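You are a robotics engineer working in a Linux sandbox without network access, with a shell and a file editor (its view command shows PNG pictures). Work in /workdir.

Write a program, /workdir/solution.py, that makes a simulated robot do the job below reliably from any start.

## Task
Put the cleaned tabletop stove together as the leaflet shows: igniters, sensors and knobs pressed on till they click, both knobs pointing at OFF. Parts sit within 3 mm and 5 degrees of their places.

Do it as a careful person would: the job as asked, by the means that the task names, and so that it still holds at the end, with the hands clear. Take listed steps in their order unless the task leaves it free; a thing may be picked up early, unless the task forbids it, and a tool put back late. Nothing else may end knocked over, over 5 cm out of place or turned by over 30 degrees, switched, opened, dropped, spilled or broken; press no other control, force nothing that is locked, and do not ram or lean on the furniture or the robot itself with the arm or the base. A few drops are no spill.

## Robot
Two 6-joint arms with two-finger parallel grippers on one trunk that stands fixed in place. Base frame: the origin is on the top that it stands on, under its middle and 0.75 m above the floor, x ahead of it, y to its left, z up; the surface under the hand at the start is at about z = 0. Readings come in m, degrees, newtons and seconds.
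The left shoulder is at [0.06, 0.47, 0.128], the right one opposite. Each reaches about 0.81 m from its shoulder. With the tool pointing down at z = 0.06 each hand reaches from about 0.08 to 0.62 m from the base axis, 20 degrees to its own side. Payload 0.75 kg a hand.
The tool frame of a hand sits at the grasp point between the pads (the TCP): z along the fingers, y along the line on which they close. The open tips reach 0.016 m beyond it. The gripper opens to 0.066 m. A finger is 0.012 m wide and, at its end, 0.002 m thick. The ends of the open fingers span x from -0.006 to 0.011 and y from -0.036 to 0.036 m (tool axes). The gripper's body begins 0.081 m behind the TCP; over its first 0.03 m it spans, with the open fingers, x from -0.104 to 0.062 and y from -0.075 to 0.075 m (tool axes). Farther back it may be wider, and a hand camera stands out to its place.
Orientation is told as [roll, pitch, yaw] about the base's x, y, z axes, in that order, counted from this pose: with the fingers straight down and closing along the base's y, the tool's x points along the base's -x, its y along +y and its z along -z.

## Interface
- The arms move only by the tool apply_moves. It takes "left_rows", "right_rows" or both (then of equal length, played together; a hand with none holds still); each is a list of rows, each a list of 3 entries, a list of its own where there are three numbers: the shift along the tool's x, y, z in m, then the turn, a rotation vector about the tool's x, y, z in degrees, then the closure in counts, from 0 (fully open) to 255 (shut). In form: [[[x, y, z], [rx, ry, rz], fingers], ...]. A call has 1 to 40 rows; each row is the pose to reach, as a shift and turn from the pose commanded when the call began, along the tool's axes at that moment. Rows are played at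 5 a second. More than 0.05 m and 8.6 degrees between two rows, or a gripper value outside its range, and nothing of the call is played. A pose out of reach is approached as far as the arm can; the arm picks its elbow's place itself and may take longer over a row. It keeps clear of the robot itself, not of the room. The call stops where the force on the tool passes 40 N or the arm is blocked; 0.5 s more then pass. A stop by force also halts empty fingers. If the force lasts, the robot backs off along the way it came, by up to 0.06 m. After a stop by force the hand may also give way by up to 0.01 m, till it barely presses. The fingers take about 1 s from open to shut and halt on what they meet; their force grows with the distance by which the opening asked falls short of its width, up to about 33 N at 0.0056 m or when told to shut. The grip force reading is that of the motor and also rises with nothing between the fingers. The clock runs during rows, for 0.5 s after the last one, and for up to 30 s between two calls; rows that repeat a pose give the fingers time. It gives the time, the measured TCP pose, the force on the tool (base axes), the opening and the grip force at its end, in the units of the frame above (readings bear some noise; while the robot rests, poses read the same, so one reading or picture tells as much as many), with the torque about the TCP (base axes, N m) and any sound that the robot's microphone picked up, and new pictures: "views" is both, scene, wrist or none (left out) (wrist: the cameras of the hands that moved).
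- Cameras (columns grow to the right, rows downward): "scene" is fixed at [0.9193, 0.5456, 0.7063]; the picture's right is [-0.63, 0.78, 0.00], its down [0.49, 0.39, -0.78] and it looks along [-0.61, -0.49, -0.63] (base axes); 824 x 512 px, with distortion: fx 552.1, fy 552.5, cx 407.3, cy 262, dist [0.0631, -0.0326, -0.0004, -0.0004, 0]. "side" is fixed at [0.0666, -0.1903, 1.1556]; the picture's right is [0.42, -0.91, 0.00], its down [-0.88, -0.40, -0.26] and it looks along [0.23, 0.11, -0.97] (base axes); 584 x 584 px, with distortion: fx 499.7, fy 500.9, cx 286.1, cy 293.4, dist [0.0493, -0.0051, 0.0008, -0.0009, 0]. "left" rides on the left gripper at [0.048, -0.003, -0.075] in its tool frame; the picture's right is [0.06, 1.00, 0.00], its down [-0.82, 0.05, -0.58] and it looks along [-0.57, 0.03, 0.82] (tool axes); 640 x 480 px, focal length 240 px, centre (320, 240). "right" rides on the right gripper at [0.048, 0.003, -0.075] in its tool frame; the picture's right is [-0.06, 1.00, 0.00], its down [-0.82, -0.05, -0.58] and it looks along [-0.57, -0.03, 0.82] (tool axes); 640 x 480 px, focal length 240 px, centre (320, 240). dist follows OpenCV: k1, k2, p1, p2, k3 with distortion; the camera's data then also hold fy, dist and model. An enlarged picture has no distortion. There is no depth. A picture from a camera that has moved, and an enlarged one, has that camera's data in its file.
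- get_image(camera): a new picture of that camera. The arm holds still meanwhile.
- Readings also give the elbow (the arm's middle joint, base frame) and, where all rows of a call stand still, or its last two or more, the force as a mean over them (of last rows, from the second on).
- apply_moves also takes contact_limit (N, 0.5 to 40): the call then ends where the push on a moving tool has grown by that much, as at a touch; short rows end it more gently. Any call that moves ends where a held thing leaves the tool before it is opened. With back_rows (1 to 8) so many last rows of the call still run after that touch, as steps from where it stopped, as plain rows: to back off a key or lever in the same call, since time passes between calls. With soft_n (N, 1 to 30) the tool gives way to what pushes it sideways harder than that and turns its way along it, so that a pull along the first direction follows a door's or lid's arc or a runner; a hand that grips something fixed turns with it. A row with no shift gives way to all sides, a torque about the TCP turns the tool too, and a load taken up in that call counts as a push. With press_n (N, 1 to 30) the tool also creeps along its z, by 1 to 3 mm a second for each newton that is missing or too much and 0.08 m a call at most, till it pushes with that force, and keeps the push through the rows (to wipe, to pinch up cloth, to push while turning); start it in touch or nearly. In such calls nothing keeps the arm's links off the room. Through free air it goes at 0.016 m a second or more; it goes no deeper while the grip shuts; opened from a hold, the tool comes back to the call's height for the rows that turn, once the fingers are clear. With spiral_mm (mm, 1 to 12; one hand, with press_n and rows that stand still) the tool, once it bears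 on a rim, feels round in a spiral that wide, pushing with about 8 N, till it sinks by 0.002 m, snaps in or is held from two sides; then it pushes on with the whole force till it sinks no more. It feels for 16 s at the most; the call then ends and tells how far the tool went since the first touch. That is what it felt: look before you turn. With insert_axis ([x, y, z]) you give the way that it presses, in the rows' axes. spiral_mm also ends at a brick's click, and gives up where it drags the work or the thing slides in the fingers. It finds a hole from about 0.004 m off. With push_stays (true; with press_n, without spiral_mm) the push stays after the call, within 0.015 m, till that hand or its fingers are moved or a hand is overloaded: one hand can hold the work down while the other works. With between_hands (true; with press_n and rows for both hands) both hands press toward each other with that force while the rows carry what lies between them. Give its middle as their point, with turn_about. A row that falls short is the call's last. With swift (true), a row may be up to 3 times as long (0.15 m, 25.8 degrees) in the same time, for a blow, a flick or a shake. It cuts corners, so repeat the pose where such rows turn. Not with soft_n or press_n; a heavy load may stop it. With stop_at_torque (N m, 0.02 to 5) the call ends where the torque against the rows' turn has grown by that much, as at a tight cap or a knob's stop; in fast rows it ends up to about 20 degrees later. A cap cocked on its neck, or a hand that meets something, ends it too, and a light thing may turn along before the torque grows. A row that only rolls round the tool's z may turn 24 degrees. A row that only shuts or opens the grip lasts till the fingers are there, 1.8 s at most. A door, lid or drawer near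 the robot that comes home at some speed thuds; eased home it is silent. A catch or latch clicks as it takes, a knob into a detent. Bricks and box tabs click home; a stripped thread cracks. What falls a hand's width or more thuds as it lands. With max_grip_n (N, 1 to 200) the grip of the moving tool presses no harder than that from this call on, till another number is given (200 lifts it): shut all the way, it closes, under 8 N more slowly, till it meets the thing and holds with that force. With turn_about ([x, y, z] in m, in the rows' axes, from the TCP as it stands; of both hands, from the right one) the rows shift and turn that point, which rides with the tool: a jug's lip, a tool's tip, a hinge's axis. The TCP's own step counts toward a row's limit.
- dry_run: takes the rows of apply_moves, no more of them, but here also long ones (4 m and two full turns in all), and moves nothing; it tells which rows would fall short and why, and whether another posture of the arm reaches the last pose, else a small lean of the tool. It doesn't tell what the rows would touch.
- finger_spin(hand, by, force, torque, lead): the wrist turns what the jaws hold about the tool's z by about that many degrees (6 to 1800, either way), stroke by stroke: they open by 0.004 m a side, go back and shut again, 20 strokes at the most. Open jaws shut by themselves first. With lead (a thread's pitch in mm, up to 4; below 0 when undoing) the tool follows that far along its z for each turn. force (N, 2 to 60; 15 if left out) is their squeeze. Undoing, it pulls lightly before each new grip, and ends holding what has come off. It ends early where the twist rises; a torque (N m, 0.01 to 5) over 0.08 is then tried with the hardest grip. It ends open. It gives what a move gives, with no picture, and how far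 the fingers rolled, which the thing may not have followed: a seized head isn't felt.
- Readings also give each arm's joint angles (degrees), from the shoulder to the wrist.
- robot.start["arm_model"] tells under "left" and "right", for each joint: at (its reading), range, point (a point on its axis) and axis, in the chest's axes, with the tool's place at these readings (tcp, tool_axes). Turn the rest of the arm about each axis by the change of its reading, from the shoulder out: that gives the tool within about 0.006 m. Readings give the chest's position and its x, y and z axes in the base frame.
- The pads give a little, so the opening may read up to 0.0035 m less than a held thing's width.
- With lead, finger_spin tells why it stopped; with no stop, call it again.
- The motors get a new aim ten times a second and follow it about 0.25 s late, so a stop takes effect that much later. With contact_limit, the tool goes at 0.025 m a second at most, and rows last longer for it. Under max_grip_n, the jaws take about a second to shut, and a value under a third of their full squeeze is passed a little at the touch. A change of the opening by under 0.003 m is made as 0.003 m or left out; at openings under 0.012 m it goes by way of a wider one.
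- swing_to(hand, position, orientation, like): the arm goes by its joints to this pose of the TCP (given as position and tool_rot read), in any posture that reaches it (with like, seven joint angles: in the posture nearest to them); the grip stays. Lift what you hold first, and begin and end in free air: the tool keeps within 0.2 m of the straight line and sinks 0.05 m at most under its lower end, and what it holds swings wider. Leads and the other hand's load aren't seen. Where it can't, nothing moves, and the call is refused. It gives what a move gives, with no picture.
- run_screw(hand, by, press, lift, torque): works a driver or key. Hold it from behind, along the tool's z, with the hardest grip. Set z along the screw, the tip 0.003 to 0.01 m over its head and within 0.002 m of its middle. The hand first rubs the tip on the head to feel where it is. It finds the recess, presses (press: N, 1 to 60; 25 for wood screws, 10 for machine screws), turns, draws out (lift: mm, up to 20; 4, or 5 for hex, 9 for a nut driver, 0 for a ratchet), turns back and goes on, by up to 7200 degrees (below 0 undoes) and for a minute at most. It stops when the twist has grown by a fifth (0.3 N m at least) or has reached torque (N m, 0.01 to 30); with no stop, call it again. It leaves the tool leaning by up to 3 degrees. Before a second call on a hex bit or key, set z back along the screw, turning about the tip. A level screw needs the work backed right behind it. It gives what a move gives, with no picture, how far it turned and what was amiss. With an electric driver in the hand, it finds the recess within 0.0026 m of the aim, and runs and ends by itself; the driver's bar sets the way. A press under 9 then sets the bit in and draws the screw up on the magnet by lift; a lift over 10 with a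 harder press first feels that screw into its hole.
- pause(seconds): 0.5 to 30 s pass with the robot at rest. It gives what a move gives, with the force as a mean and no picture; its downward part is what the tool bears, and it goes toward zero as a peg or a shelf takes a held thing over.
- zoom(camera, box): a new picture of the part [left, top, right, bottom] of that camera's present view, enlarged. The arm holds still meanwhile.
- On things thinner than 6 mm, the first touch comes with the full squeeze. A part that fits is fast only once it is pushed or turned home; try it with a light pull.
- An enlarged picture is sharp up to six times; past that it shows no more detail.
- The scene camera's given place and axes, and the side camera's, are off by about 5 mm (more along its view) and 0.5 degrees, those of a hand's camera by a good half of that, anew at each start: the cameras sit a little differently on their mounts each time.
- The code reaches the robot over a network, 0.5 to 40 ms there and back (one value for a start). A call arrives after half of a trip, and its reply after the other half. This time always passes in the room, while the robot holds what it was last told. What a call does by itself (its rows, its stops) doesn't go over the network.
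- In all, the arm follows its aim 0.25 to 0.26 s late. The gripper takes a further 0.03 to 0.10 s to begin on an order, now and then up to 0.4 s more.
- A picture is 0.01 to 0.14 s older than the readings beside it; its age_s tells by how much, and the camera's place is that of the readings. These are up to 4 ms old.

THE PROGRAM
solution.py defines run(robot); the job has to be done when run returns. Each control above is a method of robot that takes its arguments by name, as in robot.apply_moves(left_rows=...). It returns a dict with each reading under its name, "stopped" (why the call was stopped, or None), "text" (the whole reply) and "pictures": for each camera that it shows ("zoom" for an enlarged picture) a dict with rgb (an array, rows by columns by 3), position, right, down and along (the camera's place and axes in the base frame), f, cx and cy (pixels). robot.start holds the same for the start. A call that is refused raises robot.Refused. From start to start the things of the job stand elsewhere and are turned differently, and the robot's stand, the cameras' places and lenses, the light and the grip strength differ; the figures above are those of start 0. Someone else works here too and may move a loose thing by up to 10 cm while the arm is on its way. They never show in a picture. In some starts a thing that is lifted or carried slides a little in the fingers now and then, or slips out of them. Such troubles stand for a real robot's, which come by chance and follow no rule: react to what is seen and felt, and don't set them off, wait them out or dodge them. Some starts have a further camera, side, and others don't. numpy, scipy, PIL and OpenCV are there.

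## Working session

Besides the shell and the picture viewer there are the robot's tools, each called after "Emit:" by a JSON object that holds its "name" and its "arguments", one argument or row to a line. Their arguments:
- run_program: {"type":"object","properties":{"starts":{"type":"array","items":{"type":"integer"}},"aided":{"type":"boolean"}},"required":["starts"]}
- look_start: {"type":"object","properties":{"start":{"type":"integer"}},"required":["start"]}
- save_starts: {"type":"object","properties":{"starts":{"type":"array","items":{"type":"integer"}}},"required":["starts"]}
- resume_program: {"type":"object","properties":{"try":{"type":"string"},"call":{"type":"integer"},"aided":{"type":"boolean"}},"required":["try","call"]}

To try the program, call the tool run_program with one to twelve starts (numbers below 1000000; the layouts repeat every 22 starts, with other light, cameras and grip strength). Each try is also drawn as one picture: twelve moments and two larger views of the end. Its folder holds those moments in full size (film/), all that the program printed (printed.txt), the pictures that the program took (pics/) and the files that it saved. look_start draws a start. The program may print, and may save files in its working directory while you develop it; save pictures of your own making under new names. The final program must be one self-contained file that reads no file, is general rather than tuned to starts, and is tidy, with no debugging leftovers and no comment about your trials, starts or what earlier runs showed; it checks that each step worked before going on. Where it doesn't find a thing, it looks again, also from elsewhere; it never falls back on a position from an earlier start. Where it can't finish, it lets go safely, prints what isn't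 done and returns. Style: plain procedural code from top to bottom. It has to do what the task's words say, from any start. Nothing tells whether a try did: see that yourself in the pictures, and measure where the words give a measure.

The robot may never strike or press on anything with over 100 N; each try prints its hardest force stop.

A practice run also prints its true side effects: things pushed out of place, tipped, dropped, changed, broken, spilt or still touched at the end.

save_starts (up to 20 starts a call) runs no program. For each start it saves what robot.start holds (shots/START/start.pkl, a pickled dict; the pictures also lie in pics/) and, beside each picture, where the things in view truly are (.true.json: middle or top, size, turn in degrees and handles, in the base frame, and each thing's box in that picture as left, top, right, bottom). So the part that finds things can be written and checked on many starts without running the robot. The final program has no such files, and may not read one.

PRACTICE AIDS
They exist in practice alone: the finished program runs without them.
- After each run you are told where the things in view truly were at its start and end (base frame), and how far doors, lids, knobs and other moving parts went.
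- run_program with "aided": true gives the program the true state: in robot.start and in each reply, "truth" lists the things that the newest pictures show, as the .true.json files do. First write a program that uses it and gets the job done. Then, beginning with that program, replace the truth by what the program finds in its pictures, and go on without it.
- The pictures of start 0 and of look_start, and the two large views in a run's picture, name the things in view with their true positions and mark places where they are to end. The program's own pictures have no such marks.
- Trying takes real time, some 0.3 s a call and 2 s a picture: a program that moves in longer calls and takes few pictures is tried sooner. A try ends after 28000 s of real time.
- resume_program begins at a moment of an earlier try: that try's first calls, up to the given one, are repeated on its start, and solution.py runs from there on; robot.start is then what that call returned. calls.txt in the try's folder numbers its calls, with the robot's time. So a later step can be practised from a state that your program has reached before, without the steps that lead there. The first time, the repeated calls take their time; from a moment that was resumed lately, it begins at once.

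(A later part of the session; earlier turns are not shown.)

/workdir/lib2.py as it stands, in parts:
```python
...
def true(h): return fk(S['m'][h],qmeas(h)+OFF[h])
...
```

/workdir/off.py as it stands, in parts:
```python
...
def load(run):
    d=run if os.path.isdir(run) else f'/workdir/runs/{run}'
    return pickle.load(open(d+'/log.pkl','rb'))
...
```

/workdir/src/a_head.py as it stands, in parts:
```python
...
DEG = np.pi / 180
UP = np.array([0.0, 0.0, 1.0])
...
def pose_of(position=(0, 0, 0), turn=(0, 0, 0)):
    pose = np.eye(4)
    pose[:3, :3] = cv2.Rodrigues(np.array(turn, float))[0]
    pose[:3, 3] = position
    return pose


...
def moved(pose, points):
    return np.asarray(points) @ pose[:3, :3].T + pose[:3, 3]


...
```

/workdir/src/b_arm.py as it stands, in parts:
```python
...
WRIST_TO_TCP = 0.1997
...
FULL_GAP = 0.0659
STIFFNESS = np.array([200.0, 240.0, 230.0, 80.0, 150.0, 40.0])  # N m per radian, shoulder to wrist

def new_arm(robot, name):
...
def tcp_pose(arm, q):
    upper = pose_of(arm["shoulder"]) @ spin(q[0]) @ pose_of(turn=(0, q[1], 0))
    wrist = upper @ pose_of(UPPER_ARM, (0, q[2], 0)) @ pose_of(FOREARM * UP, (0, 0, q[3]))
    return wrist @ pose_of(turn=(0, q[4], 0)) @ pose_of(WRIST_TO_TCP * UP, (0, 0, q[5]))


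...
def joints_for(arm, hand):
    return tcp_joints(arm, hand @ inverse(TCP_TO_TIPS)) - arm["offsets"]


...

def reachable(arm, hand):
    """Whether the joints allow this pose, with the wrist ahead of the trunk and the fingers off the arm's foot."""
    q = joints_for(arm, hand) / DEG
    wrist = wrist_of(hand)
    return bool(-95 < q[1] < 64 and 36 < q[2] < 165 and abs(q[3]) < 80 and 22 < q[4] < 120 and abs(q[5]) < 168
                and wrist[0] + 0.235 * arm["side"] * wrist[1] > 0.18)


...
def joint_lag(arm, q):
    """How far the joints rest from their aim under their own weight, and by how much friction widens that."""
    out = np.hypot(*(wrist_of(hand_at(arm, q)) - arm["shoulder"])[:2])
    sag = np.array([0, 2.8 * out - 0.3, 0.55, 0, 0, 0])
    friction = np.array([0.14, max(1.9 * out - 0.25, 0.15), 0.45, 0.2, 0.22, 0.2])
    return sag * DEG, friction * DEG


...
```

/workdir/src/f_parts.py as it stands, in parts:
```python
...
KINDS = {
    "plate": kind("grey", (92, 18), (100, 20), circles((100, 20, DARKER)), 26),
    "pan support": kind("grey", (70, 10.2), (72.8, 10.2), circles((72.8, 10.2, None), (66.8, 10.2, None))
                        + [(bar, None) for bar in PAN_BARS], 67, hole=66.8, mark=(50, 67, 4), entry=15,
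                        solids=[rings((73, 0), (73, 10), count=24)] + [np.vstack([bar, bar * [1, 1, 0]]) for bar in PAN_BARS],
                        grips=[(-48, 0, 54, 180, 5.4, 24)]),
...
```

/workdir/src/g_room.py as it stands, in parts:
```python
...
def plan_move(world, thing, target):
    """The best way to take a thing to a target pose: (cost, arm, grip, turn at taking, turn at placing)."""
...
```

```bash
cd /workdir && cat src/e_calibrate.py src/f_parts.py
```

```text
# ---------------------------------------------------------------- calibration

ARM_SPREAD = np.r_[np.array([2, 1, 1, 4, 3, 3]) * DEG, [4 * MM] * 3, [0.4 * DEG] * 3]
FIRST_LOOKS = ((0.37, -0.08), (0.33, -0.16), (0.43, 0.0), (0.3, 0.0), (0.45, -0.18))
# What to look at on the stove (x, y), from how far, and the hand's roll, lean and sideways lean in degrees.
CALIBRATION_LOOKS = (((-0.05, 0.0), 0.27, 120, 5, 0), ((-0.05, 0.06), 0.2, 60, 5, 20), ((-0.02, 0.03), 0.25, 0, 30, 0),
                     ((-0.05, 0.09), 0.18, 0, 0, -20), ((-0.04, 0.07), 0.22, -70, 5, -15), ((-0.03, 0.03), 0.26, -130, 5, 10))


def parking_pose(arm):
    return hand_pose((0.26, 0.5 * arm["side"], 0.22))


def look_from(arm, hand):
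    if hand is not None:
        follow(arm, arc(arm, hand_at(arm), hand), rest=2)
    return look(arm)


def adjust_arms(arms, views, values):
    """Fits the joints' offsets, the cameras' mounts and the stove's place to all the views of the stove."""
    def use(x):
        for arm, errors in zip(arms, x[4:].reshape(-1, 12)):
            arm.update(offsets=errors[:6], mount=arm["told_mount"] @ pose_of(errors[6:9], errors[9:]))
        return pose_of(x[:3] + STOVE_TOP * UP, (0, 0, x[3]))

    def residuals(x):
        stove = use(x)
        return np.concatenate([misfit(view, view["match"], stove, camera_at(view["arm"], view["joints"]))
                               for view in views])

    values = best_fit(residuals, np.r_[1, 1, 0.3 * MM, 1, ARM_SPREAD, ARM_SPREAD], values)
    return values, use(values)


def calibrate(arms):
    """Shows each arm the stove from several sides, corrects its model from that, and returns the stove's pose."""
    views, values, stove = [], np.zeros(28), None
    for arm in arms:
        side = arm["side"]
        for x, y in FIRST_LOOKS:
            view = look_from(arm, viewing_pose(arm, (x, y, STOVE_TOP), 0.35, 40 * DEG * side, 20 * DEG))
            seen, share = locate_stove(view, stove_guesses(view) + [stove] * bool(views))
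            if share > 0.65:
                break
        else:
            raise Trouble("the stove was not found")
        for next_look in CALIBRATION_LOOKS + (None,):
            if share > 0.6:
                view["match"] = match_edges(view, STOVE_SHAPE, seen, 2)
                values[:2] = values[:2] if views else seen[:2, 3]
                views.append(view)
                values, stove = adjust_arms(arms, views, values)
            if next_look:
                (x, y), distance, roll, lean, sideways = next_look
                view = look_from(arm, viewing_pose(arm, moved(stove, (x, y * side, 0)), distance,
                                                   roll * DEG * side, lean * DEG, sideways * DEG * side))
                seen, share = locate_stove(view, [stove])
        if sum(view["arm"] is arm for view in views) < 4:
            raise Trouble("the %s hand's camera could not be calibrated" % arm["name"])
        follow(arm, arc(arm, hand_at(arm), parking_pose(arm)))
    return stove
# ---------------------------------------------------------------- the parts

LESS_YELLOW, LESS_BLUE, LESS_WHITE = (-0.5, -0.3, 0.8), (1, 0, -1), (0, -0.5, -0.5)
PAN_BARS = [moved(spin(k * np.pi / 2), block((36.2, 72.5), (-2.7, 2.7), (67,))) for k in range(4)]


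def kind(colour, face, rim, shape, height, **more):
    """A kind of part, in its own frame (origin under its middle) and in mm.

    face is a circle (radius, height) that shows its colour, and rim the circle that it is first found by.
    """
    return dict(dict(colour=colour, face=face, rim=rim, shape=shape, hole=0, mark=None, clicks=0,
                     solids=[rings((rim[0], 0), (rim[0], height), count=24)]), **more)


def circles(*edges):
    return [(rings((radius, height)), change) for radius, height, change in edges]


def plug(colour):
    shape = circles((6.1, 24, None)) + [(rings((6.1, 0), (6.1, 24), count=36), None), (rings((1.2, 34), count=12), None)]
    return kind(colour, (4.3, 25.5), (6.1, 24), shape, 34, clicks=19, entry=10, grips=[(0, 0, 12, 0, 11.2, 23)])


def burner_base(r):
    shape = circles((r - 0.3, 28, None), (r - 4, 28, None), (7, 21.7, BRIGHTER))
    return kind("grey", (r - 2, 28), (r - 0.3, 28), shape, 28, entry=17, grips=[(0, 0, 22.5, 0, 2 * r - 1.3, 66)])


def flame_ring(r):
    shape = circles((r - 0.3, 16, LESS_YELLOW)) + circles((r - 11.1, 15.5, WARMER))
    return kind("yellow", (r - 5, 16), (r - 0.3, 16), shape, 16, entry=5.5, grips=[(0, 0, 9, 0, 2 * r - 1.3, 66)])


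def burner_cap(r):
    shape = [(rings((r + 0.6, 5), (r + 0.6, 11.1), (0.7 * r, 13)), LESS_BLUE)]
    return kind("blue", (r / 2, 13), (r + 0.6, 9), shape, 14, entry=5, grips=[(0, 0, 6, 0, 2 * r - 0.9, 66)])


# A grip is (x, y, z of the fingers' ends, yaw in degrees, gap when held, gap to come with).
# entry is the height over its seat at which a part first meets what guides it. mark gives a part's turn:
# the radius and height of the circle on which bright features lie, and how many there are. A part that clicks
# can be pressed again with its grip raised by that much, so that the fingers bear on its shoulder.
KINDS = {
    "plate": kind("grey", (92, 18), (100, 20), circles((100, 20, DARKER)), 26),
    "pan support": kind("grey", (70, 10.2), (72.8, 10.2), circles((72.8, 10.2, None), (66.8, 10.2, None))
                        + [(bar, None) for bar in PAN_BARS], 67, hole=66.8, mark=(50, 67, 4), entry=15,
                        solids=[rings((73, 0), (73, 10), count=24)] + [np.vstack([bar, bar * [1, 1, 0]]) for bar in PAN_BARS],
                        grips=[(-48, 0, 54, 180, 5.4, 24)]),
    "drip ring": kind("grey", (52, 3), (65.1, 15), circles((65.1, 15, None), (46.7, 3, None)), 15, hole=46.7, entry=4.8,
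                      grips=[(0, y, 6.5, 0, 2.2, 15) for y in (-63.7, 63.7)]),
    "large burner cap": burner_cap(28), "small burner cap": burner_cap(22),
    "large flame ring": flame_ring(28), "small flame ring": flame_ring(22),
    "large burner base": burner_base(28), "small burner base": burner_base(22),
    "knob": kind("red", (13, 12), (18, 11), [(rings((18, 0), (18, 11.7)), LESS_RED),
                                             (block((1.9, 15.6), (-1.7, 1.7), (25,)), LESS_WHITE)], 25,
                 mark=(9, 25, 1), clicks=1.5, entry=12, grips=[(0, 0, 15.5, yaw, 8.6, 22) for yaw in (0, 180)]),
    "bezel": kind("grey", (15, 8), (21, 8), circles((21, 8, None), (8.5, 8, None)), 8, entry=8,
                  grips=[(0, 0, 3.5, 0, 40.7, 55)]),
    "flame sensor": plug("copper"), "igniter": plug("grey"),
}


def colour_at(view, points):
    pixels = project(view, points)
    pixels = pixels[in_sight(view, pixels)]
    return np.median(sample(view["image"], pixels[None])[0], axis=0) + 1 if len(pixels) else np.ones(3, np.float32)


def colour_name(colour, table):
    """Names a colour by how it differs from the dark grey of the table beside it."""
    hue, saturation, value = cv2.cvtColor((colour / table)[None, None], cv2.COLOR_RGB2HSV)[0, 0]
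    if saturation < 0.3:
        return "grey" if value > 1.12 else "dark"
    return "blue" if 180 < hue < 260 else "yellow" if 33 < hue < 70 else "copper" if 12 < hue <= 33 else "red"


def turned_to_mark(view, mark, pose):
    radius, height, count = mark
    brightness = sample(view["image"], project(view, moved(pose, rings((radius, height), count=180)))[None])[0, :, 1]
    folded = gaussian_filter1d(brightness.reshape(count, -1).mean(0), 1.5, mode="wrap")
    return pose @ spin(np.argmax(folded) * 2 * DEG)


def fit_standing(view, name, guess, slack):
    """Fits a part that stands upright within slack of the guess."""
    part = KINDS[name]
    spread = [slack, slack, 0.5 * MM, 0.2 * DEG, 0.2 * DEG, 4 * DEG if part["mark"] else 1e-6]
    return fit_shape(view, part["shape"], guess, spread, slack)


def has_colour(view, part, pose):
    face, table = (colour_at(view, moved(pose, rings(circle))) for circle in (part["face"], np.add(part["rim"], (5, 0))))
    return colour_name(face, table) == part["colour"]


def detect(view, name):
    """The best fit of a part of this kind among the circles that a picture shows on the table."""
    part, grain = KINDS[name], 1.5 * MM
    corner = view["camera"][:2, 3] - 0.36
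    image, seen = top_view(view, corner, (0.72, 0.72), part["rim"][1] * MM, grain)
    score = circle_score(edge_field(image, seen), part["rim"][0] * MM / grain)
    peaks = np.argwhere((score == cv2.dilate(score, np.ones((7, 7)))) & (score > 0.2))
    fits = []
    for peak in sorted(peaks, key=lambda peak: -score[tuple(peak)])[:8]:
        guess = pose_of((*(corner + peak * grain), 0))
        fits.append(fit_standing(view, name, turned_to_mark(view, part["mark"], guess) if part["mark"] else guess, 3 * MM))
    return max((fit for fit in fits if has_colour(view, part, fit[0])), key=lambda fit: fit[1], default=(None, 0))
```

```bash
cd /workdir && cat src/g_room.py
```

```text
# ---------------------------------------------------------------- what stands where, and the ways between

ROBOT_SOLIDS = [rings((55, 0), (55, 500), count=16)] + [rings((98, 0), (98, 160), at=(60, y), count=24) for y in (470, -470)]
# Spots to look down on: x, y to the arm's side, and the camera's distance.
SURVEY_SPOTS = ((0.19, 0.03, 0.32), (0.3, 0.2, 0.41), (0.44, 0.27, 0.41), (0.3, 0.35, 0.41), (0.36, 0.49, 0.41))
FURTHER_SPOTS = [(x, y, 0.3) for x in (0.14, 0.26, 0.38, 0.5) for y in (0.08, 0.2, 0.32, 0.44, 0.56)]
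MAP_CORNER, MAP_GRAIN, MAP_SIZE = np.array([-0.2, -0.9]), 2 * MM, (600, 900)


def new_world(arms, stove):
    things = [dict(name=name, pose=None, seen=False, fitted=False)
              for name in KINDS for _ in range(1 if name == "plate" or "small" in name or "large" in name else 2)]
    return dict(arms=arms, stove=stove, things=things, shape=list(STOVE_SHAPE))


def solids_of(thing):
    return [moved(thing["pose"], solid) for solid in KINDS[thing["name"]]["solids"]]


def obstacles(world, but=None, seen_only=False):
    others = [thing for thing in world["things"]
              if thing is not but and thing["pose"] is not None and (thing["seen"] or not seen_only)]
    return [moved(world["stove"], solid) for solid in STOVE_SOLIDS] + [s for thing in others for s in solids_of(thing)]


def well_shown(view, name, pose):
    """Whether a picture would show a part at this pose fully, from above and large enough to be judged."""
    rim = moved(pose, rings(KINDS[name]["rim"]))
    pixels = project(view, rim)
    ray = unit(rim.mean(0) - view["camera"][:3, 3])
    return in_sight(view, pixels).mean() > 0.8 and ray[2] < -0.75 and np.ptp(pixels, axis=0).min() > 10


def take_stock(world, view, wanted=None):
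    """Checks the loose things where a picture should show them, and looks in it for those that are missing."""
    for thing in world["things"]:
        name, pose, share = thing["name"], thing["pose"], 0
        if thing["fitted"] or any(arm["load"] is thing for arm in world["arms"]):
            continue
        rest = dict(view, hidden=view["hidden"] | covered(view, obstacles(world, thing, True) + ROBOT_SOLIDS, 0))
        if pose is not None and (thing is wanted or well_shown(rest, name, pose)):
            pose, share = fit_standing(view, name, pose, 4 * MM)
            if share<=0.6: dbg('lost',name,view['id'],share,thing['pose'][:3,3])  #dbg
            thing["seen"] = share > 0.6
        if not thing["seen"]:
            pose, share = detect(rest, name)
            thing["seen"] = share > 0.72 and well_shown(rest, name, pose)
            if thing['seen']: dbg('found',name,view['id'],round(share,2),pose[:3,3])  #dbg
        if thing["seen"] and share:
            thing["pose"] = pose


def survey(world, spots, wanted):
    """Looks at the table from above these (arm, x, y, distance) in turn, until the wanted things have been seen."""
    for arm, x, y, distance in spots:
        if all(thing["seen"] for thing in wanted):
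            return
        bearing = np.arctan2(y - arm["shoulder"][1], x - arm["shoulder"][0])
        hand = viewing_pose(arm, (x, y, 0), distance, wrapped(-arm["side"] * np.pi / 2 - bearing))
        heights = widened(height_map(obstacles(world) + ROBOT_SOLIDS), 20 * MM)
        if hand is not None and depth_in(heights, moved(hand, hand_cloud(FULL_GAP))) < -25 * MM:
            travel(world, arm, hand, FULL_GAP)
            take_stock(world, look(arm, NEARER))


def survey_spots(world, spots):
    return [(arm, x, y * arm["side"] - 0.04, distance) for arm in world["arms"] for x, y, distance in spots]


def height_map(solids):
    heights = np.zeros(MAP_SIZE, np.float32)
    for solid in sorted(solids, key=lambda solid: solid[:, 2].max()):
        corners = np.round((solid[:, 1::-1] - MAP_CORNER[::-1]) / MAP_GRAIN).astype(np.int32)
        cv2.fillConvexPoly(heights, cv2.convexHull(corners), float(solid[:, 2].max()))
    return heights


def widened(heights, margin):
    size = 1 + 2 * int(round(margin / MAP_GRAIN))
    return cv2.dilate(heights, cv2.getStructuringElement(cv2.MORPH_ELLIPSE, (size, size)))


def depth_in(heights, points):
    """How far the worst of these points lies under the tops of things; below zero, how far above them."""
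    cells = np.clip(np.round((points[:, :2] - MAP_CORNER) / MAP_GRAIN).astype(int), 0, np.array(MAP_SIZE) - 1)
    return (heights[cells[:, 0], cells[:, 1]] - points[:, 2]).max()


def hand_cloud(gap):
    """Points on the fingers, the gripper's body and its cameras, in the hand's frame."""
    points = []
    for h in np.r_[0:20:4, 20:92:8]:
        back, front, thick = (np.interp(h, (0, 16, 36, 52, 68), size) for size in
                              ((-5.2, -11, -20, -26, -32), (5.2, 9, 14, 20, 25), (2, 8, 17, 25, 29)))
        ys = 500 * gap + np.array([0, thick / 2, thick])
        points.append(block(np.linspace(back, front, 5), np.r_[ys, -ys], (-h,)))
    for xs, half, zs in (((-41, 24), 77, (-91, -126)), ((24, 54), 22, (-88, -108)), ((-114, -41), 35, (-104, -150))):
        points.append(block(np.linspace(*xs, 5), np.linspace(-half, half, half // 6), zs))
    return np.vstack(points)


def travel(world, arm, goal, gap=None):
    """Parks the other arm and takes this one to a pose, with the fingers opened to a gap if one is given."""
    for other in world["arms"]:
        if other is not arm and np.linalg.norm(hand_at(other)[:3, 3] - parking_pose(other)[:3, 3]) > 0.03:
            carry(world, other, parking_pose(other))
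            swing(other, parking_pose(other))
    if gap and gap < arm["gap"] - 1 * MM:
        set_fingers(arm, gap)
    carry(world, arm, goal)
    if gap and gap > arm["gap"] + 1 * MM:
        set_fingers(arm, gap)


def carry(world, arm, goal):
    """Moves the hand straight up, across at a height that clears everything, and straight down."""
    start = hand_at(arm)
    cloud = hand_cloud(arm["gap"])
    if arm["load"]:
        cloud = np.vstack([cloud] + [moved(arm["in_hand"], solid) for solid in KINDS[arm["load"]["name"]]["solids"]])
    heights = widened(height_map(obstacles(world, arm["load"])), 20 * MM)
    way = [(hand[2, 3], depth_in(heights, moved(hand, cloud)) + 25 * MM) for hand in [start] + arc(arm, start, goal, 0.015)]
    level = max([z + depth for z, depth in way if depth > 0], default=0)
    corners = [start] + [raised(hand, max(level - hand[2, 3], 0)) for hand in (start, goal)] + [goal]
    follow(arm, [hand for a, b in zip(corners, corners[1:]) for hand in arc(arm, a, b) + [b]])


# ---------------------------------------------------------------- choosing a grip

PITCHES = np.array([0, -8, 8, -16, 16, -23, 23, -30, -36]) * DEG
ROOM = ((2 * MM, 1000), (4 * MM, 6), (8 * MM, 2), (14 * MM, 0.6))  # a margin, and the cost of not having it


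def strain(arm, maps, hand, cloud, lift):
    """How awkward it is to bring the hand straight down to this pose; very large if it cannot be done."""
    if not reachable(arm, hand) or not reachable(arm, raised(hand, lift)):
        return 1000
    q = joints_for(arm, hand) / DEG
    points = moved(hand, cloud)
    cost = sum(weight * np.clip(depth_in(heights, points) / (4 * MM), 0, 1) for heights, (_, weight) in zip(maps, ROOM))
    return cost + (max(62 - q[2], 0) / 12) ** 2 + (q[3] / 40) ** 2 + (q[5] / 135) ** 8


def plan_move(world, thing, target):
    """The best way to take a thing to a target pose: (cost, arm, grip, turn at taking, turn at placing)."""
    part = KINDS[thing["name"]]
    heights = height_map(obstacles(world, thing) + ROBOT_SOLIDS)
    maps = [widened(heights, margin) for margin, _ in ROOM]
    count = part["mark"][2] if part["mark"] else 24
    turns = [spin(2 * np.pi * k / count) for k in range(count)]
    plans = []
    for arm, (x, y, z, yaw, held, opening), pitch in itertools.product(world["arms"], part["grips"], PITCHES):
        grip = hand_pose(np.array([x, y, z]) * MM, yaw * DEG, pitch)
        cloud = hand_cloud((opening + 2) * MM)
        ends = [[strain(arm, maps, pose @ turn @ grip, cloud, lift) for turn in turns]
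                for pose, lift in ((thing["pose"], 0.14), (target, 0.07))]
        cost = min(ends[0]) + min(ends[1]) + (pitch / (20 * DEG if pitch < 0 else 14 * DEG)) ** 2
        plans.append(dict(cost=cost, arm=arm, grip=grip, held=held * MM, opening=opening * MM,
                          take=turns[np.argmin(ends[0])], put=turns[np.argmin(ends[1])]))
    return min(plans, key=lambda plan: plan["cost"])
```

```bash
cd /workdir && cat src/h_work.py src/dev.py mk.sh
```

```text
# ---------------------------------------------------------------- taking and fitting a part

SEARCH = [np.zeros(3)] * 2 + [r * MM * heading(k * np.pi / 3) for r in (1.5,) for k in (0, 3, 1, 4, 2, 5)]


def find(world, thing):
    """Looks for a thing that is not in its known place, beginning where it was last seen."""
    last = thing["pose"][:2, 3] if thing["pose"] is not None else np.zeros(2)
    for spots in (SURVEY_SPOTS, FURTHER_SPOTS):
        survey(world, sorted(survey_spots(world, spots), key=lambda spot: np.hypot(*(spot[1:3] - last))), [thing])
    if not thing["seen"]:
        raise Trouble("it was not found")


def frame_for(thing):
    return WHOLE if KINDS[thing["name"]]["hole"] else NEARER


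def take(world, thing, plan):
    """Grips a thing, after two looks on the way down to see that everything is still in its place."""
    arm = plan["arm"]
    planned = [(other, other["pose"]) for other in world["things"] if other["pose"] is not None]
    top = max(solid[:, 2].max() for solid in solids_of(thing))
    for clearance in (max(0.09 - top, 0.045), 0.018):
        hand = thing["pose"] @ plan["take"] @ plan["grip"]
        hand = raised(hand, top + clearance - hand[2, 3])
        if clearance > 0.04:
            travel(world, arm, hand, plan["opening"])
        else:
            follow(arm, arc(arm, hand_at(arm), hand, 0.015))
        take_stock(world, look(arm, frame_for(thing)), thing)
        if not thing["seen"] or any(np.linalg.norm((other["pose"] - pose)[:3, 3]) > 8 * MM for other, pose in planned):
            raise Trouble("something has been moved")
    lower(arm, thing["pose"] @ plan["take"] @ plan["grip"])
    set_fingers(arm, 0)
    dbg('gap',arm['gap'],round(plan['held'],4),arm['reply'][arm['name']+'_gripper_force'])  #dbg
    if abs(arm["gap"] - plan["held"]) > 1.6 * MM:
        raise Trouble("the grip missed it")
    arm["load"], arm["in_hand"] = thing, inverse(hand_at(arm)) @ thing["pose"] @ plan["take"]
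    arm["in_hand"][1, 3] = inverse(plan["grip"])[1, 3]


def measure_load(arm):
    """Corrects where the held part lies in the hand; it may have slid along the fingers or turned between them."""
    view = look(arm, frame_for(arm["load"]))
    shape = [(moved(arm["in_hand"], solid), change) for solid, change in KINDS[arm["load"]["name"]]["shape"]]
    fits = [fit_shape(view, shape, view["hand"], np.array([1.5, 0.7, 1.5, 17, 50, 26]) * MM, 3 * MM)]
    if fits[0][1] < 0.6:
        fits += [fit_shape(view, shape, view["hand"], np.array([3, 0.7, 4, 17, 200, 26]) * MM, 4 * MM,
                           np.array([0, 0, slid, 0, turned, 0])) for slid in (0, 4 * MM) for turned in (0, -0.15, 0.15)]
    pose, share = max(fits, key=lambda fit: fit[1] + 0.1 * (fit is fits[0]))
    slip = inverse(view["hand"]) @ pose
    dbg('in hand',view['id'],round(share,2),len(fits),slip[:3,3]/MM,turn_of(slip)/DEG,arm['gap'])  #dbg
    if share > 0.4:
        arm["in_hand"] = slip @ arm["in_hand"]
    return share > 0.4


def load_at(arm):
    return hand_at(arm) @ arm["in_hand"]


def sink(arm, place, entry):
    """Lowers the held part until it rests, steering it to a place while it is above the entry height.

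    Returns how high above that place it then is.
    """
    point, home, free = arm["in_hand"][:3, 3], place @ inverse(arm["in_hand"]), arm["push"]
    for _ in range(24):
        height = (load_at(arm) - place)[2, 3]
        if arm["push"] < free + 3.5:
            drop = 4 * MM if 5 * MM < height < entry - 3 * MM else 2.3 * MM
            step_down(arm, raised(home, height - drop) if height > entry else raised(hand_at(arm), -drop), point)
        else:
            play(arm, [arm["aim"] + lead_for(arm, point, 2.5)] * 2)
            if (load_at(arm) - place)[2, 3] > height - 0.6 * MM:
                break
        dbg('  sink',(load_at(arm)-place)[:3,3]/MM,arm['push'])  #dbg
    dbg('rests',(load_at(arm)-place)[:3,3]/MM,arm['push'],free)  #dbg
    return (load_at(arm) - place)[2, 3]


def press(arm):
    """Pushes down harder and harder, within what the arm allows, until there is a click."""
    for _ in range(9):
        if "snap" in arm["sounds"] or arm["push"] > 29:
            break
        play(arm, [arm["aim"] + lead_for(arm, (0, 0, 0), 4)] * 2)
        dbg('  press',hand_at(arm)[:3,3]/MM,arm['push'])  #dbg
    dbg('pressed',arm['push'],arm['sounds'])  #dbg


def let_go(arm, opening):
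    """Stops pushing, opens the fingers and lifts them clear."""
    relax(arm)
    arm["load"] = None
    set_fingers(arm, opening)
    follow(arm, arc(arm, hand_at(arm), raised(hand_at(arm), 0.05), 0.012))


def put(world, plan, place, offsets):
    """Carries the held part to a place and lowers it there, trying these offsets in turn if it meets a rim."""
    arm, thing = plan["arm"], plan["arm"]["load"]
    part = KINDS[thing["name"]]
    entry = part["entry"] * MM
    for offset in offsets:
        target = pose_of(offset) @ place
        travel(world, arm, raised(target @ inverse(arm["in_hand"]), 0.062 if part["hole"] else entry + 0.028))
        if abs(arm["gap"] - plan["held"]) > 2.5 * MM:
            raise Trouble("it has shifted in the fingers")
        measure_load(arm)
        lower(arm, raised(target @ inverse(arm["in_hand"]), entry + 2.5 * MM), arm["in_hand"][:3, 3])
        if sink(arm, target, entry) < (5.5 if part["clicks"] else 2.6) * MM:
            return
    raise Trouble("it would not go in")


def check(arm, thing, place):
    """Looks whether a part sits at its place, from two heights if need be."""
    part = KINDS[thing["name"]]
    spread = [2 * MM, 2 * MM, 0.3 * MM, 0.3 * DEG, 0.3 * DEG, 4 * DEG if part["mark"] else 1e-6]
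    for again in (False, True):
        if again:
            follow(arm, arc(arm, hand_at(arm), raised(hand_at(arm), 0.03)))
        view = look(arm, frame_for(thing))
        pose, share = fit_shape(view, part["shape"], place, spread, 4 * MM)
        off = inverse(place) @ pose
        dbg('check',view['id'],round(share,2),(pose-place)[:3,3]/MM,turn_of(off)/DEG)  #dbg
        thing.update(pose=pose if share > 0.5 else place, seen=share > 0.5)
        if share > 0.5 and np.hypot(*off[:2, 3]) < 2.4 * MM and abs(yaw_of(off)) < 3.5 * DEG:
            return
    raise Trouble("it does not sit right")


def install(world, thing, plan, seat):
    """Takes a part, puts it on its seat, presses it till it clicks if it is to, and checks it."""
    arm, part, place = plan["arm"], KINDS[thing["name"]], seat @ plan["put"]
    take(world, thing, plan)
    arm["sounds"] = ""
    put(world, plan, place, SEARCH)
    if part["clicks"]:
        press(arm)
    thing["pose"] = place
    let_go(arm, plan["opening"])
    for _ in range(3):
        if part["clicks"] and "snap" not in arm["sounds"]:
            lower(arm, raised(place @ plan["grip"], part["clicks"] * MM))
            set_fingers(arm, 0)
            press(arm)
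            let_go(arm, plan["opening"])
    if part["clicks"] and "snap" not in arm["sounds"]:
        raise Trouble("it did not click")
    check(arm, thing, place)
    thing["fitted"] = True


def recover(world, plan):
    """Frees the hand after a trouble: what it still holds goes back to where it came from."""
    arm, thing = plan["arm"], plan["arm"]["load"]
    if thing and arm["gap"] > plan["held"] / 2:
        try:
            put(world, dict(plan, held=arm["gap"]), thing["pose"] @ plan["take"], [np.zeros(3)])
        except Trouble as trouble:
            print("putting back the %s: %s" % (thing["name"], trouble))
    elif thing:
        thing["seen"] = False
    if arm["closure"] == 255:
        let_go(arm, plan["opening"])


# ---------------------------------------------------------------- the job

def seats(x, z, y=0):
    return [pose_of(np.array([x, side * BURNER_Y + y, z]) * MM) for side in (1, -1)]


def leaflet():
    """The leaflet's steps: the parts' names with their seats on the stove, the left burner's before the right's."""
    steps = [("flame sensor", seats(PIN[0], PLATE_TOP, -PIN[1])), ("igniter", seats(PIN[0], PLATE_TOP, PIN[1])),
             ("drip ring", seats(0, 0))]
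    for name, z in (("burner base", 4.8), ("flame ring", 27.5), ("burner cap", 37.5)):
        steps += [(size + name, [seat]) for size, seat in zip(("large ", "small "), seats(0, z))]
    return steps + [("pan support", seats(0, 0)), ("bezel", seats(VALVE_X, 0)), ("knob", seats(VALVE_X, 8))]


def fill_seat(world, name, seat):
    """Fits a part of this kind on a seat, trying again after troubles."""
    things = [thing for thing in world["things"] if thing["name"] == name and not thing["fitted"]]
    TAG[0]=name  #dbg
    for _ in range(6):
        plan = None
        try:
            for thing in things:
                find(world, thing)
            thing = max(things, key=lambda thing: thing["pose"][1, 3] + 10 * thing["pose"][2, 3])
            plan = plan_move(world, thing, seat)
            dbg('==',name,plan['arm']['name'],round(plan['cost'],1),'pitch',round(np.arcsin(-plan['grip'][0,2])/DEG),thing['pose'][:3,3])  #dbg
            if plan["cost"] > 100:
                raise Trouble("there is no room to grip it")
            return install(world, thing, plan, seat)
        except Trouble as trouble:
            print("%s: %s" % (name, trouble))
            dbg('TROUBLE',name,trouble)  #dbg
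            if plan:
                recover(world, plan)
    raise Trouble("the %s could not be fitted" % name)


def run(robot):
    arms = [new_arm(robot, name) for name in ("left", "right")]
    steps = [(name, seat) for name, places in leaflet() for seat in places]
    world = None
    try:
        for arm in arms:
            swing(arm, parking_pose(arm))
        world = new_world(arms, calibrate(arms))
        LOG['world']=world; dbg('stove',world['stove'][:3,3],yaw_of(world['stove'])/DEG,*[a['offsets']/DEG for a in arms])  #dbg
        survey(world, survey_spots(world, SURVEY_SPOTS), world["things"])
        while steps:
            fill_seat(world, steps[0][0], world["stove"] @ steps[0][1])
            steps.pop(0)
        print("The stove is put together.")
    except Trouble as trouble:
        print("Stopped: %s. Not fitted: %s." % (trouble, ", ".join(name for name, _ in steps)))
    for arm in arms if world else []:
        carry(world, arm, parking_pose(arm))


# ================= development harness =================
import pickle as _pickle, time as _time
LOG=dict(views=[],moves=[],notes=[]); TAG=['']; NCALL=[0]
def dbg(*a):
    t=' '.join(np.array2string(x,precision=1 if np.abs(x).max()>.7 or x.size<3 or np.abs(x).max()<.05 else 3,suppress_small=True) if isinstance(x,np.ndarray) else str(x) for x in a); LOG['notes'].append((NCALL[0],t)); open('dbg.txt','a').write('%d %s\n'%(NCALL[0],t))
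_look=look; _take=take_readings
def _armstate(arm): return {k:(v.copy() if hasattr(v,'copy') else v) for k,v in arm.items() if k not in('robot','reply','load')}
def look(arm,box=WHOLE):
    import inspect
    v=_look(arm,box)
    ok,jpg=cv2.imencode('.png',v['image'].astype(np.uint8))
    LOG['views'].append(dict(tag=TAG[0],caller=inspect.stack()[1].function,png=jpg,arm=_armstate(arm),box=box,nmove=len(LOG['moves']),truth=_TR[0],load=arm['load'] and arm['load']['name'],things=[dict(t) for t in LOG['world']['things']] if 'world' in LOG else None,stove=LOG['world']['stove'] if 'world' in LOG else None,**{k:v[k] for k in('f','gap','centre','joints')}))
    v['id']=len(LOG['views'])-1; LOG['views'][-1]['call']=NCALL[0]; LOG['views'][-1]['told']=v.get('told')
    return v
def take_readings(arm,reply):
    _take(arm,reply)
    LOG['moves'].append(dict(tag=TAG[0],name=arm['name'],joints=arm['joints'],aim=arm.get('aim'),call=NCALL[0],offsets=arm['offsets'],reply={k:v for k,v in reply.items() if k not in('pictures','truth','text','arm_model')}))
_TR=[None]
class _Spy:
    def __init__(s,r): s._r=r; s.start=r.start; s.Refused=r.Refused
    def __getattr__(s,n):
        f=getattr(s._r,n)
        def g(**kw):
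            NCALL[0]+=1; r=f(**kw)
            if r.get('stopped') or r.get('heard') or 'out of reach' in r['text']: dbg('   reply:',r.get('stopped'),r.get('heard'),[l for l in r['text'].split('\n') if 'reach' in l])
            if r.get('truth'): _TR[0]=r['truth']
            return r
        return g
_run=run
def run(robot):
    np.set_printoptions(precision=4,suppress=True,linewidth=200)
    LOG['truth0']=robot.start.get('truth')
    try: _run(_Spy(robot))
    finally:
        w=LOG.pop('world',None)
        if w: LOG['stove']=w['stove']; LOG['things']=w['things']
        _pickle.dump(LOG,open('log.pkl','wb'))
#!/bin/bash
# builds solution.py with the harness; "final" builds it without
cd /workdir/src
if [ "$1" = final ]; then for f in [a-z]_*.py; do grep -v '#dbg' $f; echo; echo; done | python3 -c "import sys;sys.stdout.write(sys.stdin.read().rstrip()+'\n')" > ../solution.py
else for f in [a-z]_*.py "$@" dev.py; do cat $f; echo; echo; done > ../solution.py; fi
python3 -m py_compile ../solution.py
```

```bash
cd /workdir && cat off.py show.py tmp/st.py tmp/ih.py; ls runs | tail -20; ls start0 start0/pics
```

```text
"""offline helpers: loads the sources and logs"""
import pickle,sys,glob,os,numpy as np,cv2,mont
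np.set_printoptions(precision=4,suppress=True,linewidth=200)
for _f in sorted(glob.glob('/workdir/src/[a-z]_*.py')): exec(compile(open(_f).read(),_f,'exec'))
def dbg(*a): pass
def load(run):
    d=run if os.path.isdir(run) else f'/workdir/runs/{run}'
    return pickle.load(open(d+'/log.pkl','rb'))
def mkview(l,arm=None):
    v=dict(l); v['arm']=arm if arm is not None else dict(l['arm']); v['image']=cv2.imdecode(l['png'],1).astype(np.float32); place_view(v); return v
def draw(v,shapes=(),gam=1.,txt=None,hid=False):
    im=(255*(v['image'][:,:,::-1]/255)**gam).astype(np.uint8).copy()
    if hid:
        c,_=cv2.findContours(v['hidden'].astype(np.uint8),cv2.RETR_LIST,cv2.CHAIN_APPROX_NONE); cv2.drawContours(im,c,-1,(0,255,255),1)
    for k,(shape,pose) in enumerate(shapes):
        for sol in shape:
            P,px,n=outline(v,sol[0],pose,5); px=px[in_sight(v,px)]
            for p in px: cv2.circle(im,tuple(((p-.5)*16).astype(int)),12,[(0,255,0),(255,0,255),(255,255,0),(0,0,255)][k%4],-1,cv2.LINE_AA,4)
    if txt: cv2.putText(im,txt,(4,20),0,.6,(0,255,0),2)
    return im
import sys,re
from off import *
def show(run,ids,cols=3,w=640,gam=.75,out='tmp/a.png',marks=True):
    L=load(run); ims=[]
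    for i in ids:
        l=L['views'][i]; v=mkview(l); sh=[]
        if marks and l.get('things'):
            for t in l['things']:
                if t['pose'] is not None and not (l['load']==t['name'] and not t['fitted']): sh.append((KINDS[t['name']]['shape'],t['pose']))
            if l['load']: sh.append((KINDS[l['load']]['shape'],v['hand']@l['arm']['in_hand']))
        ims.append(draw(v,sh,gam,'%d %s %s'%(i,l['tag'],l['caller'])))
    mont.montage(ims,out,cols,w)
if __name__=='__main__':
    ids=[]
    for a in sys.argv[2].split(','):
        ids+=list(range(int(a.split('-')[0]),int(a.split('-')[-1])+1))
    show(sys.argv[1],ids,*[int(x) for x in sys.argv[3:5]],marks=len(sys.argv)<6)
import sys,glob,re,numpy as np,collections
def nums(s): return [float(x) for x in re.findall(r'-?\d+\.?\d*(?:e-?\d+)?',s)]
R=[]
for d in sorted(sum((glob.glob('/workdir/runs/%s*'%a) for a in sys.argv[1].split(',')),[])):
    cur=None
    for l in open(d+'/dbg.txt'):
        c,t=l.split(' ',1)
        m=re.match(r'== (.*) (left|right) (\S+) pitch (\S+)',t)
        if m: cur=dict(run=d.split('/')[-1].replace('_start','/'),call=c,name=m[1],arm=m[2],cost=float(m[3]),pitch=int(m[4]),rests=[],hand=[],check=[],pressed=[],tr=[]); R.append(cur)
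        elif cur:
            for k,p in(('rests','rests'),('hand','in hand'),('check','check'),('pressed','pressed')):
                if t.startswith(p): cur[k].append(nums(t)+(['snap' in t] if k=='pressed' else []))
            if t.startswith('TROUBLE'): cur['tr'].append(t[8:60].strip())
by=collections.defaultdict(list)
for r in R:
    if r['check']: by[r['name'].replace('large ','').replace('small ','')].append(r)
for k,v in by.items():
    h=np.array([r['hand'][0][1] for r in v]); z=np.array([r['rests'][-1][2] for r in v]); c=np.array([r['check'][-1][1] for r in v]); o=np.array([np.hypot(*r['check'][-1][2:4]) for r in v])
    print('%-13s n%d retries %d | hand share %.2f min %.2f | rest z %.1f±%.1f [%.1f %.1f] | check %.2f min %.2f off %.1f max %.1f'%(k,len(v),sum(len(r['rests'])>1 for r in v),h.mean(),h.min(),z.mean(),z.std(),z.min(),z.max(),c.mean(),c.min(),o.mean(),o.max()),'| press %.0f max %.0f, again %d'%(np.mean([r['pressed'][0][0] for r in v]),max(r['pressed'][0][0] for r in v),sum(len(r['pressed'])>1 for r in v)) if v[0]['pressed'] else '')
for r in R:
    if len(r['rests'])>1 or len(r['check'])>1 or len(r['pressed'])>1 or any('short' not in t and 'moved' not in t for t in r['tr']):
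        print(r['run'],r['call'],r['name'],r['arm'][0],r['pitch'],'rests',[round(x[2],1) for x in r['rests']],'hand',[(int(h[0]),h[1])+tuple(round(x,1) for x in (h[3],h[5],h[7])) for h in r['hand'][:1]],[(int(c[0]),c[1],round(np.hypot(*c[2:4]),1)) for c in r['check']] if len(r['check'])>1 else '',len(r['pressed']) or '',*r['tr'])
print(sorted(collections.Counter(r['pitch'] for r in R if r['check']).items()))
import sys; sys.path.insert(0,'/workdir')
from off import *
ims=[]
for a in sys.argv[1:]:
    r,s,i=a.split('/'); L=load('%s_start%s'%(r,s)); l=L['views'][int(i)]; v=mkview(l); P=v['hand']@l['arm']['in_hand']; part=KINDS[l['load']]
    nx=next((x for x in L['views'][int(i)+1:] if x['arm']['name']==l['arm']['name']),l); Q=v['hand']@nx['arm']['in_hand']
    px=project(v,moved(P,part['solids'][0])); c=px.mean(0); h=int(np.ptp(px,axis=0).max()*.62)+8; k=460/(2*h)
    w=dict(v); M=np.array([[k,0,k*(h-c[0]+.5)-.5],[0,k,k*(h-c[1]+.5)-.5]]); w.update(image=cv2.warpAffine(v['image'],M,(460,460),flags=cv2.INTER_CUBIC).clip(0,255),f=v['f']*k,centre=(v['centre']-c+h)*k); place_view(w)
    ims.append(draw(w,[(part['shape'],P),(part['shape'],Q)],1,a))
mont.montage(ims,'tmp/a.png',4,460)
014_start11
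014_start17
015_start0
016_start0
017_start0
018_start0
019_start0
019_start5
020_start1
020_start11
020_start13
020_start16
020_start17
020_start2
020_start3
020_start4
020_start5
020_start6
020_start7
020_start9
start0:
pics

start0/pics:
000_left.json
000_left.png
000_right.json
000_right.png
000_scene.json
000_scene.png
000_side.json
000_side.png
```

View /workdir/start0/pics/000_scene.png

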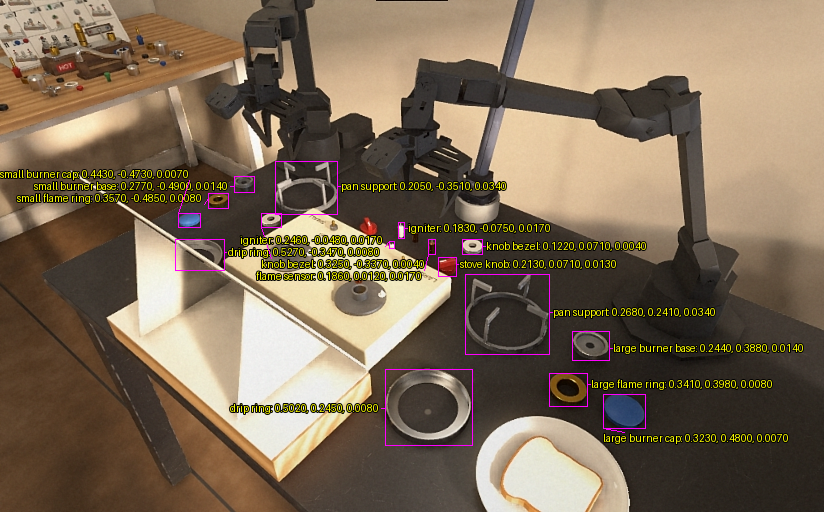

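```bash
cd /workdir && ls shots/3 shots/3/pics tmp/*.py && python3 -c "
import json
for c in ('scene','side','left','right'):
    try: d=json.load(open('shots/3/pics/000_%s.true.json'%c))
    except Exception as e: print(e); continue
    print(c,len(d)); 
    for t in (d if isinstance(d,list) else d['things'])[:20]: print('  ',t)
    break
"
```

```text
tmp/cal1.py
tmp/det.py
tmp/drift.py
tmp/ih.py
tmp/lag2.py
tmp/loc.py
tmp/obs.py
tmp/obs2.py
tmp/shp.py
tmp/shp2.py
tmp/shp3.py
tmp/sid.py
tmp/st.py
tmp/sv.py
tmp/v1.py
tmp/v2.py
tmp/v3.py
tmp/v4.py

shots/3:
pics
start.pkl

shots/3/pics:
000_left.json
000_left.png
000_left.true.json
000_right.json
000_right.png
000_right.true.json
000_scene.json
000_scene.png
000_scene.true.json
000_side.json
000_side.png
000_side.true.json
scene 2
   {'name': 'drip ring', 'centre': [0.461, 0.146, 0.008], 'size': [0.132, 0.132, 0.015], 'yaw': -84.0, 'tilt': 0, 'foot_top_z': [0.0, 0.015], 'box': [414, 371, 493, 446]}
   {'name': 'large burner base', 'centre': [0.142, 0.203, 0.014], 'size': [0.056, 0.056, 0.028], 'yaw': -73.0, 'tilt': 0, 'foot_top_z': [0.0, 0.028], 'box': [549, 285, 580, 310]}
   {'name': 'large flame ring', 'centre': [0.332, 0.263, 0.008], 'size': [0.056, 0.056, 0.016], 'yaw': -89.0, 'tilt': 0, 'foot_top_z': [0.0, 0.016], 'box': [533, 370, 567, 402]}
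   {'name': 'large burner cap', 'centre': [0.277, 0.36, 0.007], 'size': [0.057, 0.057, 0.014], 'yaw': -121.0, 'tilt': 0, 'foot_top_z': [0.0, 0.014], 'box': [598, 377, 635, 408]}
   {'name': 'pan support', 'centre': [0.295, 0.133, 0.034], 'size': [0.146, 0.146, 0.067], 'yaw': -90.0, 'tilt': 0, 'foot_top_z': [0.0, 0.067], 'box': [454, 292, 536, 373]}
   {'name': 'knob bezel', 'centre': [0.202, 0.025, 0.004], 'size': [0.042, 0.042, 0.008], 'yaw': -76.0, 'tilt': 0, 'foot_top_z': [0.0, 0.008], 'box': [458, 274, 479, 292]}
   {'name': 'drip ring', 'centre': [0.535, -0.472, 0.008], 'size': [0.132, 0.132, 0.015], 'yaw': -85.0, 'tilt': 0, 'foot_top_z': [0.0, 0.015], 'box': [141, 251, 211, 291]}
   {'name': 'small burner base', 'centre': [0.195, -0.58, 0.014], 'size': [0.044, 0.044, 0.028], 'yaw': -121.0, 'tilt': 0, 'foot_top_z': [0.0, 0.028], 'box': [249, 163, 269, 180]}
   {'name': 'small flame ring', 'centre': [0.347, -0.602, 0.008], 'size': [0.044, 0.044, 0.016], 'yaw': -96.0, 'tilt': 0, 'foot_top_z': [0.0, 0.016], 'box': [195, 195, 216, 211]}
   {'name': 'small burner cap', 'centre': [0.425, -0.578, 0.007], 'size': [0.045, 0.045, 0.014], 'yaw': -93.0, 'tilt': 0, 'foot_top_z': [0.0, 0.014], 'box': [175, 218, 197, 233]}
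   {'name': 'pan support', 'centre': [0.27, -0.458, 0.034], 'size': [0.146, 0.146, 0.067], 'yaw': -88.0, 'tilt': 0, 'foot_top_z': [0.0, 0.067], 'box': [242, 173, 307, 234]}
   {'name': 'knob bezel', 'centre': [0.126, -0.208, 0.004], 'size': [0.042, 0.042, 0.008], 'yaw': -69.0, 'tilt': 0, 'foot_top_z': [0.0, 0.008], 'box': [390, 212, 407, 226]}
   {'name': 'igniter', 'centre': [0.247, -0.123, 0.017], 'size': [0.012, 0.012, 0.034], 'yaw': 154.0, 'tilt': 0, 'foot_top_z': [0.0, 0.034], 'box': [394, 256, 401, 265]}
   {'name': 'flame sensor', 'centre': [0.188, -0.084, 0.017], 'size': [0.012, 0.012, 0.034], 'yaw': 179.0, 'tilt': 0, 'foot_top_z': [0.0, 0.034], 'box': [425, 247, 432, 260]}
   {'name': 'stove knob', 'centre': [0.238, -0.046, 0.013], 'size': [0.036, 0.036, 0.025], 'yaw': -125.0, 'tilt': 0, 'foot_top_z': [0.0, 0.025], 'box': [422, 269, 440, 284]}
   {'name': 'igniter', 'centre': [0.249, -0.188, 0.017], 'size': [0.012, 0.012, 0.034], 'yaw': 169.0, 'tilt': 0, 'foot_top_z': [0.0, 0.034], 'box': [369, 243, 376, 252]}
```

```bash
cd /workdir && python3 - <<'E'
import re
p='src/b_arm.py'; s=open(p).read()
old=s[s.index('def reachable(arm, hand):'):s.index('def take_readings')]
new='''def waist_room(arm, q):
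    """By how much more the waist may turn inward before the arm comes too near the trunk."""
    apart, clear = np.hypot(*arm["shoulder"][:2]), 0.172
    out = min(np.hypot(*(moved(tcp_pose(arm, q), -WRIST_TO_TCP * UP) - arm["shoulder"])[:2]), 0.44)
    aside = np.arccos(min((out ** 2 + apart ** 2 - clear ** 2) / (2 * out * apart), 1))
    return np.arctan2(0.47, -0.06) - aside + arm["side"] * q[0]


def reachable(arm, hand):
    q = joints_for(arm, hand)
    return bool(waist_room(arm, q) > 0.8 * DEG and np.all(np.abs(q / DEG - JOINT_MIDDLE) < JOINT_RANGE))


'''
s=s.replace(old,new)
s=s.replace('''STIFFNESS =''','''JOINT_MIDDLE, JOINT_RANGE = np.array([0, -15, 100, 0, 71, 0]), np.array([170, 79, 64, 80, 49, 168])  # degrees
STIFFNESS =''')
s=s.replace('''        q = joints_for(arm, hand)
        sag, friction = joint_lag(arm, q)
''','''        q = joints_for(arm, hand)
        q[0] -= arm["side"] * min(waist_room(arm, q), 0)
        sag, friction = joint_lag(arm, q)
''')
open(p,'w').write(s)
E
cat > tmp/pl.py <<'E'
import sys; sys.path.insert(0,'/workdir')
from off import *
import json
class R: pass
NAME={'knob bezel':'bezel','stove knob':'knob'}
for s in range(20):
    st=pickle.load(open(f'shots/{s}/start.pkl','rb')); r=R(); r.start=st
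    T=[]
    for f in glob.glob(f'shots/{s}/pics/*.true.json'):
        d=json.load(open(f)); d=d if isinstance(d,list) else d['things']
        for t in d:
            n=NAME.get(t['name'],t['name'])
            if n in KINDS and not any(np.hypot(*(np.array(t['centre'][:2])-u['pose'][:2,3]))<.003 for u in T): T.append(dict(name=n,pose=pose_of(t['centre'][:2]+[0],(0,0,t['yaw']*DEG)),seen=True,fitted=False))
    out=[]
    for t in T:
        if 'grips' not in KINDS[t['name']] or np.hypot(*t['pose'][:2,3])>.26: continue
        res=[]
        for off in (-3,0,3):
            arms=[new_arm(r,n) for n in('left','right')]
            for a in arms: a['offsets']=np.array([off*a['side']*DEG,0,0,0,0,0])
            W=dict(arms=arms,stove=pose_of((2,0,0)),things=T)
            p=plan_move(W,t,pose_of((.42,0,.06)) if t['name'] not in('knob','bezel') else pose_of((.3,0.0,.06)))
            res.append((round(p['cost'],1),p['arm']['name'][0],round(np.arcsin(-p['grip'][0,2])/DEG)))
        if max(x[0] for x in res)>2.5: out.append((t['name'],tuple(t['pose'][:2,3].round(3)),res))
    print(s,len(T)); [print('   ',*o) for o in out]
E
python3 tmp/pl.py 2>&1 | sed 's/np.float[0-9]*//g'
```

```text
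0 16
1 16
2 16
3 16
4 16
5 16
6 16
7 16
8 16
9 16
10 16
11 16
12 16
13 16
14 16
15 16
16 16
    bezel ((0.083), (0.042)) [((3.7), 'r', 23), ((3.8), 'l', 23), ((7.4), 'l', -36)]
    knob ((0.125), (-0.028)) [((4.6), 'l', -23), ((6.2), 'l', -30), ((1000.1), 'l', 0)]
17 16
    flame sensor ((0.126), (-0.004)) [((1.6), 'r', -16), ((2.4), 'r', -23), ((3.1), 'l', -30)]
18 16
19 16
```

```bash
cd /workdir && cat > tmp/ls.py <<'E'
import sys; sys.path.insert(0,'/workdir')
from off import *
for d in sorted(glob.glob('runs/%s*'%sys.argv[1])):
    L=load(d)
    print(d.split('/')[-1],[(i,v['tag'][0],v['caller'][0]) for i,v in enumerate(L['views']) if sys.argv[2] in v['tag']])
E
python3 tmp/ls.py 020 'burner base'; python3 tmp/ih.py 020/1/52 020/4/52 020/5/56 020/7/52
```

```text
020_start1 [(50, 'l', 't'), (51, 'l', 't'), (52, 'l', 'm'), (53, 'l', 'm'), (54, 'l', 'm'), (55, 'l', 'm'), (56, 'l', 'm'), (57, 'l', 'm'), (58, 'l', 'c'), (59, 's', 't'), (60, 's', 't'), (61, 's', 'm'), (62, 's', 'c')]
020_start11 [(48, 'l', 't'), (49, 'l', 't'), (50, 'l', 'm'), (51, 'l', 'c'), (52, 's', 't'), (53, 's', 't'), (54, 's', 'm'), (55, 's', 'c')]
020_start13 [(48, 'l', 't'), (49, 'l', 't'), (50, 'l', 'm'), (51, 'l', 'm'), (52, 'l', 'm'), (53, 'l', 'm'), (54, 'l', 'm'), (55, 'l', 'm'), (56, 'l', 'c'), (57, 's', 't'), (58, 's', 't'), (59, 's', 'm'), (60, 's', 'c')]
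020_start16 []
020_start17 []
020_start2 [(49, 'l', 't'), (50, 'l', 't'), (51, 'l', 'm'), (52, 'l', 'c'), (53, 's', 't'), (54, 's', 't'), (55, 's', 'm'), (56, 's', 'c')]
020_start3 [(49, 'l', 't'), (50, 'l', 't'), (51, 'l', 'm'), (52, 'l', 'm'), (53, 'l', 'm'), (54, 'l', 'm'), (55, 'l', 'm'), (56, 'l', 'm'), (57, 'l', 'c'), (58, 's', 't'), (59, 's', 't'), (60, 's', 'm'), (61, 's', 'c')]
020_start4 [(47, 'l', 't'), (48, 'l', 't'), (49, 'l', 'm'), (50, 'l', 'c'), (51, 's', 't'), (52, 's', 't'), (53, 's', 'm'), (54, 's', 'c')]
020_start5 [(59, 'l', 't'), (60, 'l', 't'), (61, 'l', 'm'), (62, 'l', 'c'), (63, 's', 't'), (64, 's', 't'), (65, 's', 'm'), (66, 's', 'c')]
020_start6 [(51, 'l', 't'), (52, 'l', 't'), (53, 'l', 'm'), (54, 'l', 'c'), (55, 's', 't'), (56, 's', 't'), (57, 's', 'm'), (58, 's', 'c')]
020_start7 [(48, 'l', 't'), (49, 'l', 't'), (50, 'l', 'm'), (51, 'l', 'm'), (52, 'l', 'c'), (53, 's', 't'), (54, 's', 't'), (55, 's', 'm'), (56, 's', 'c')]
020_start9 [(50, 'l', 't'), (51, 'l', 't'), (52, 'l', 'm'), (53, 'l', 'm'), (54, 'l', 'm'), (55, 'l', 'm'), (56, 'l', 'm'), (57, 'l', 'm'), (58, 'l', 'm'), (59, 'l', 'm'), (60, 'l', 'm')]Traceback (most recent call last):
  File "/workdir/tmp/ih.py", line 5, in <module>
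    r,s,i=a.split('/'); L=load('%s_start%s'%(r,s)); l=L['views'][int(i)]; v=mkview(l); P=v['hand']@l['arm']['in_hand']; part=KINDS[l['load']]
                                                                                                                             ~~~~~^^^^^^^^^^^
KeyError: None
```

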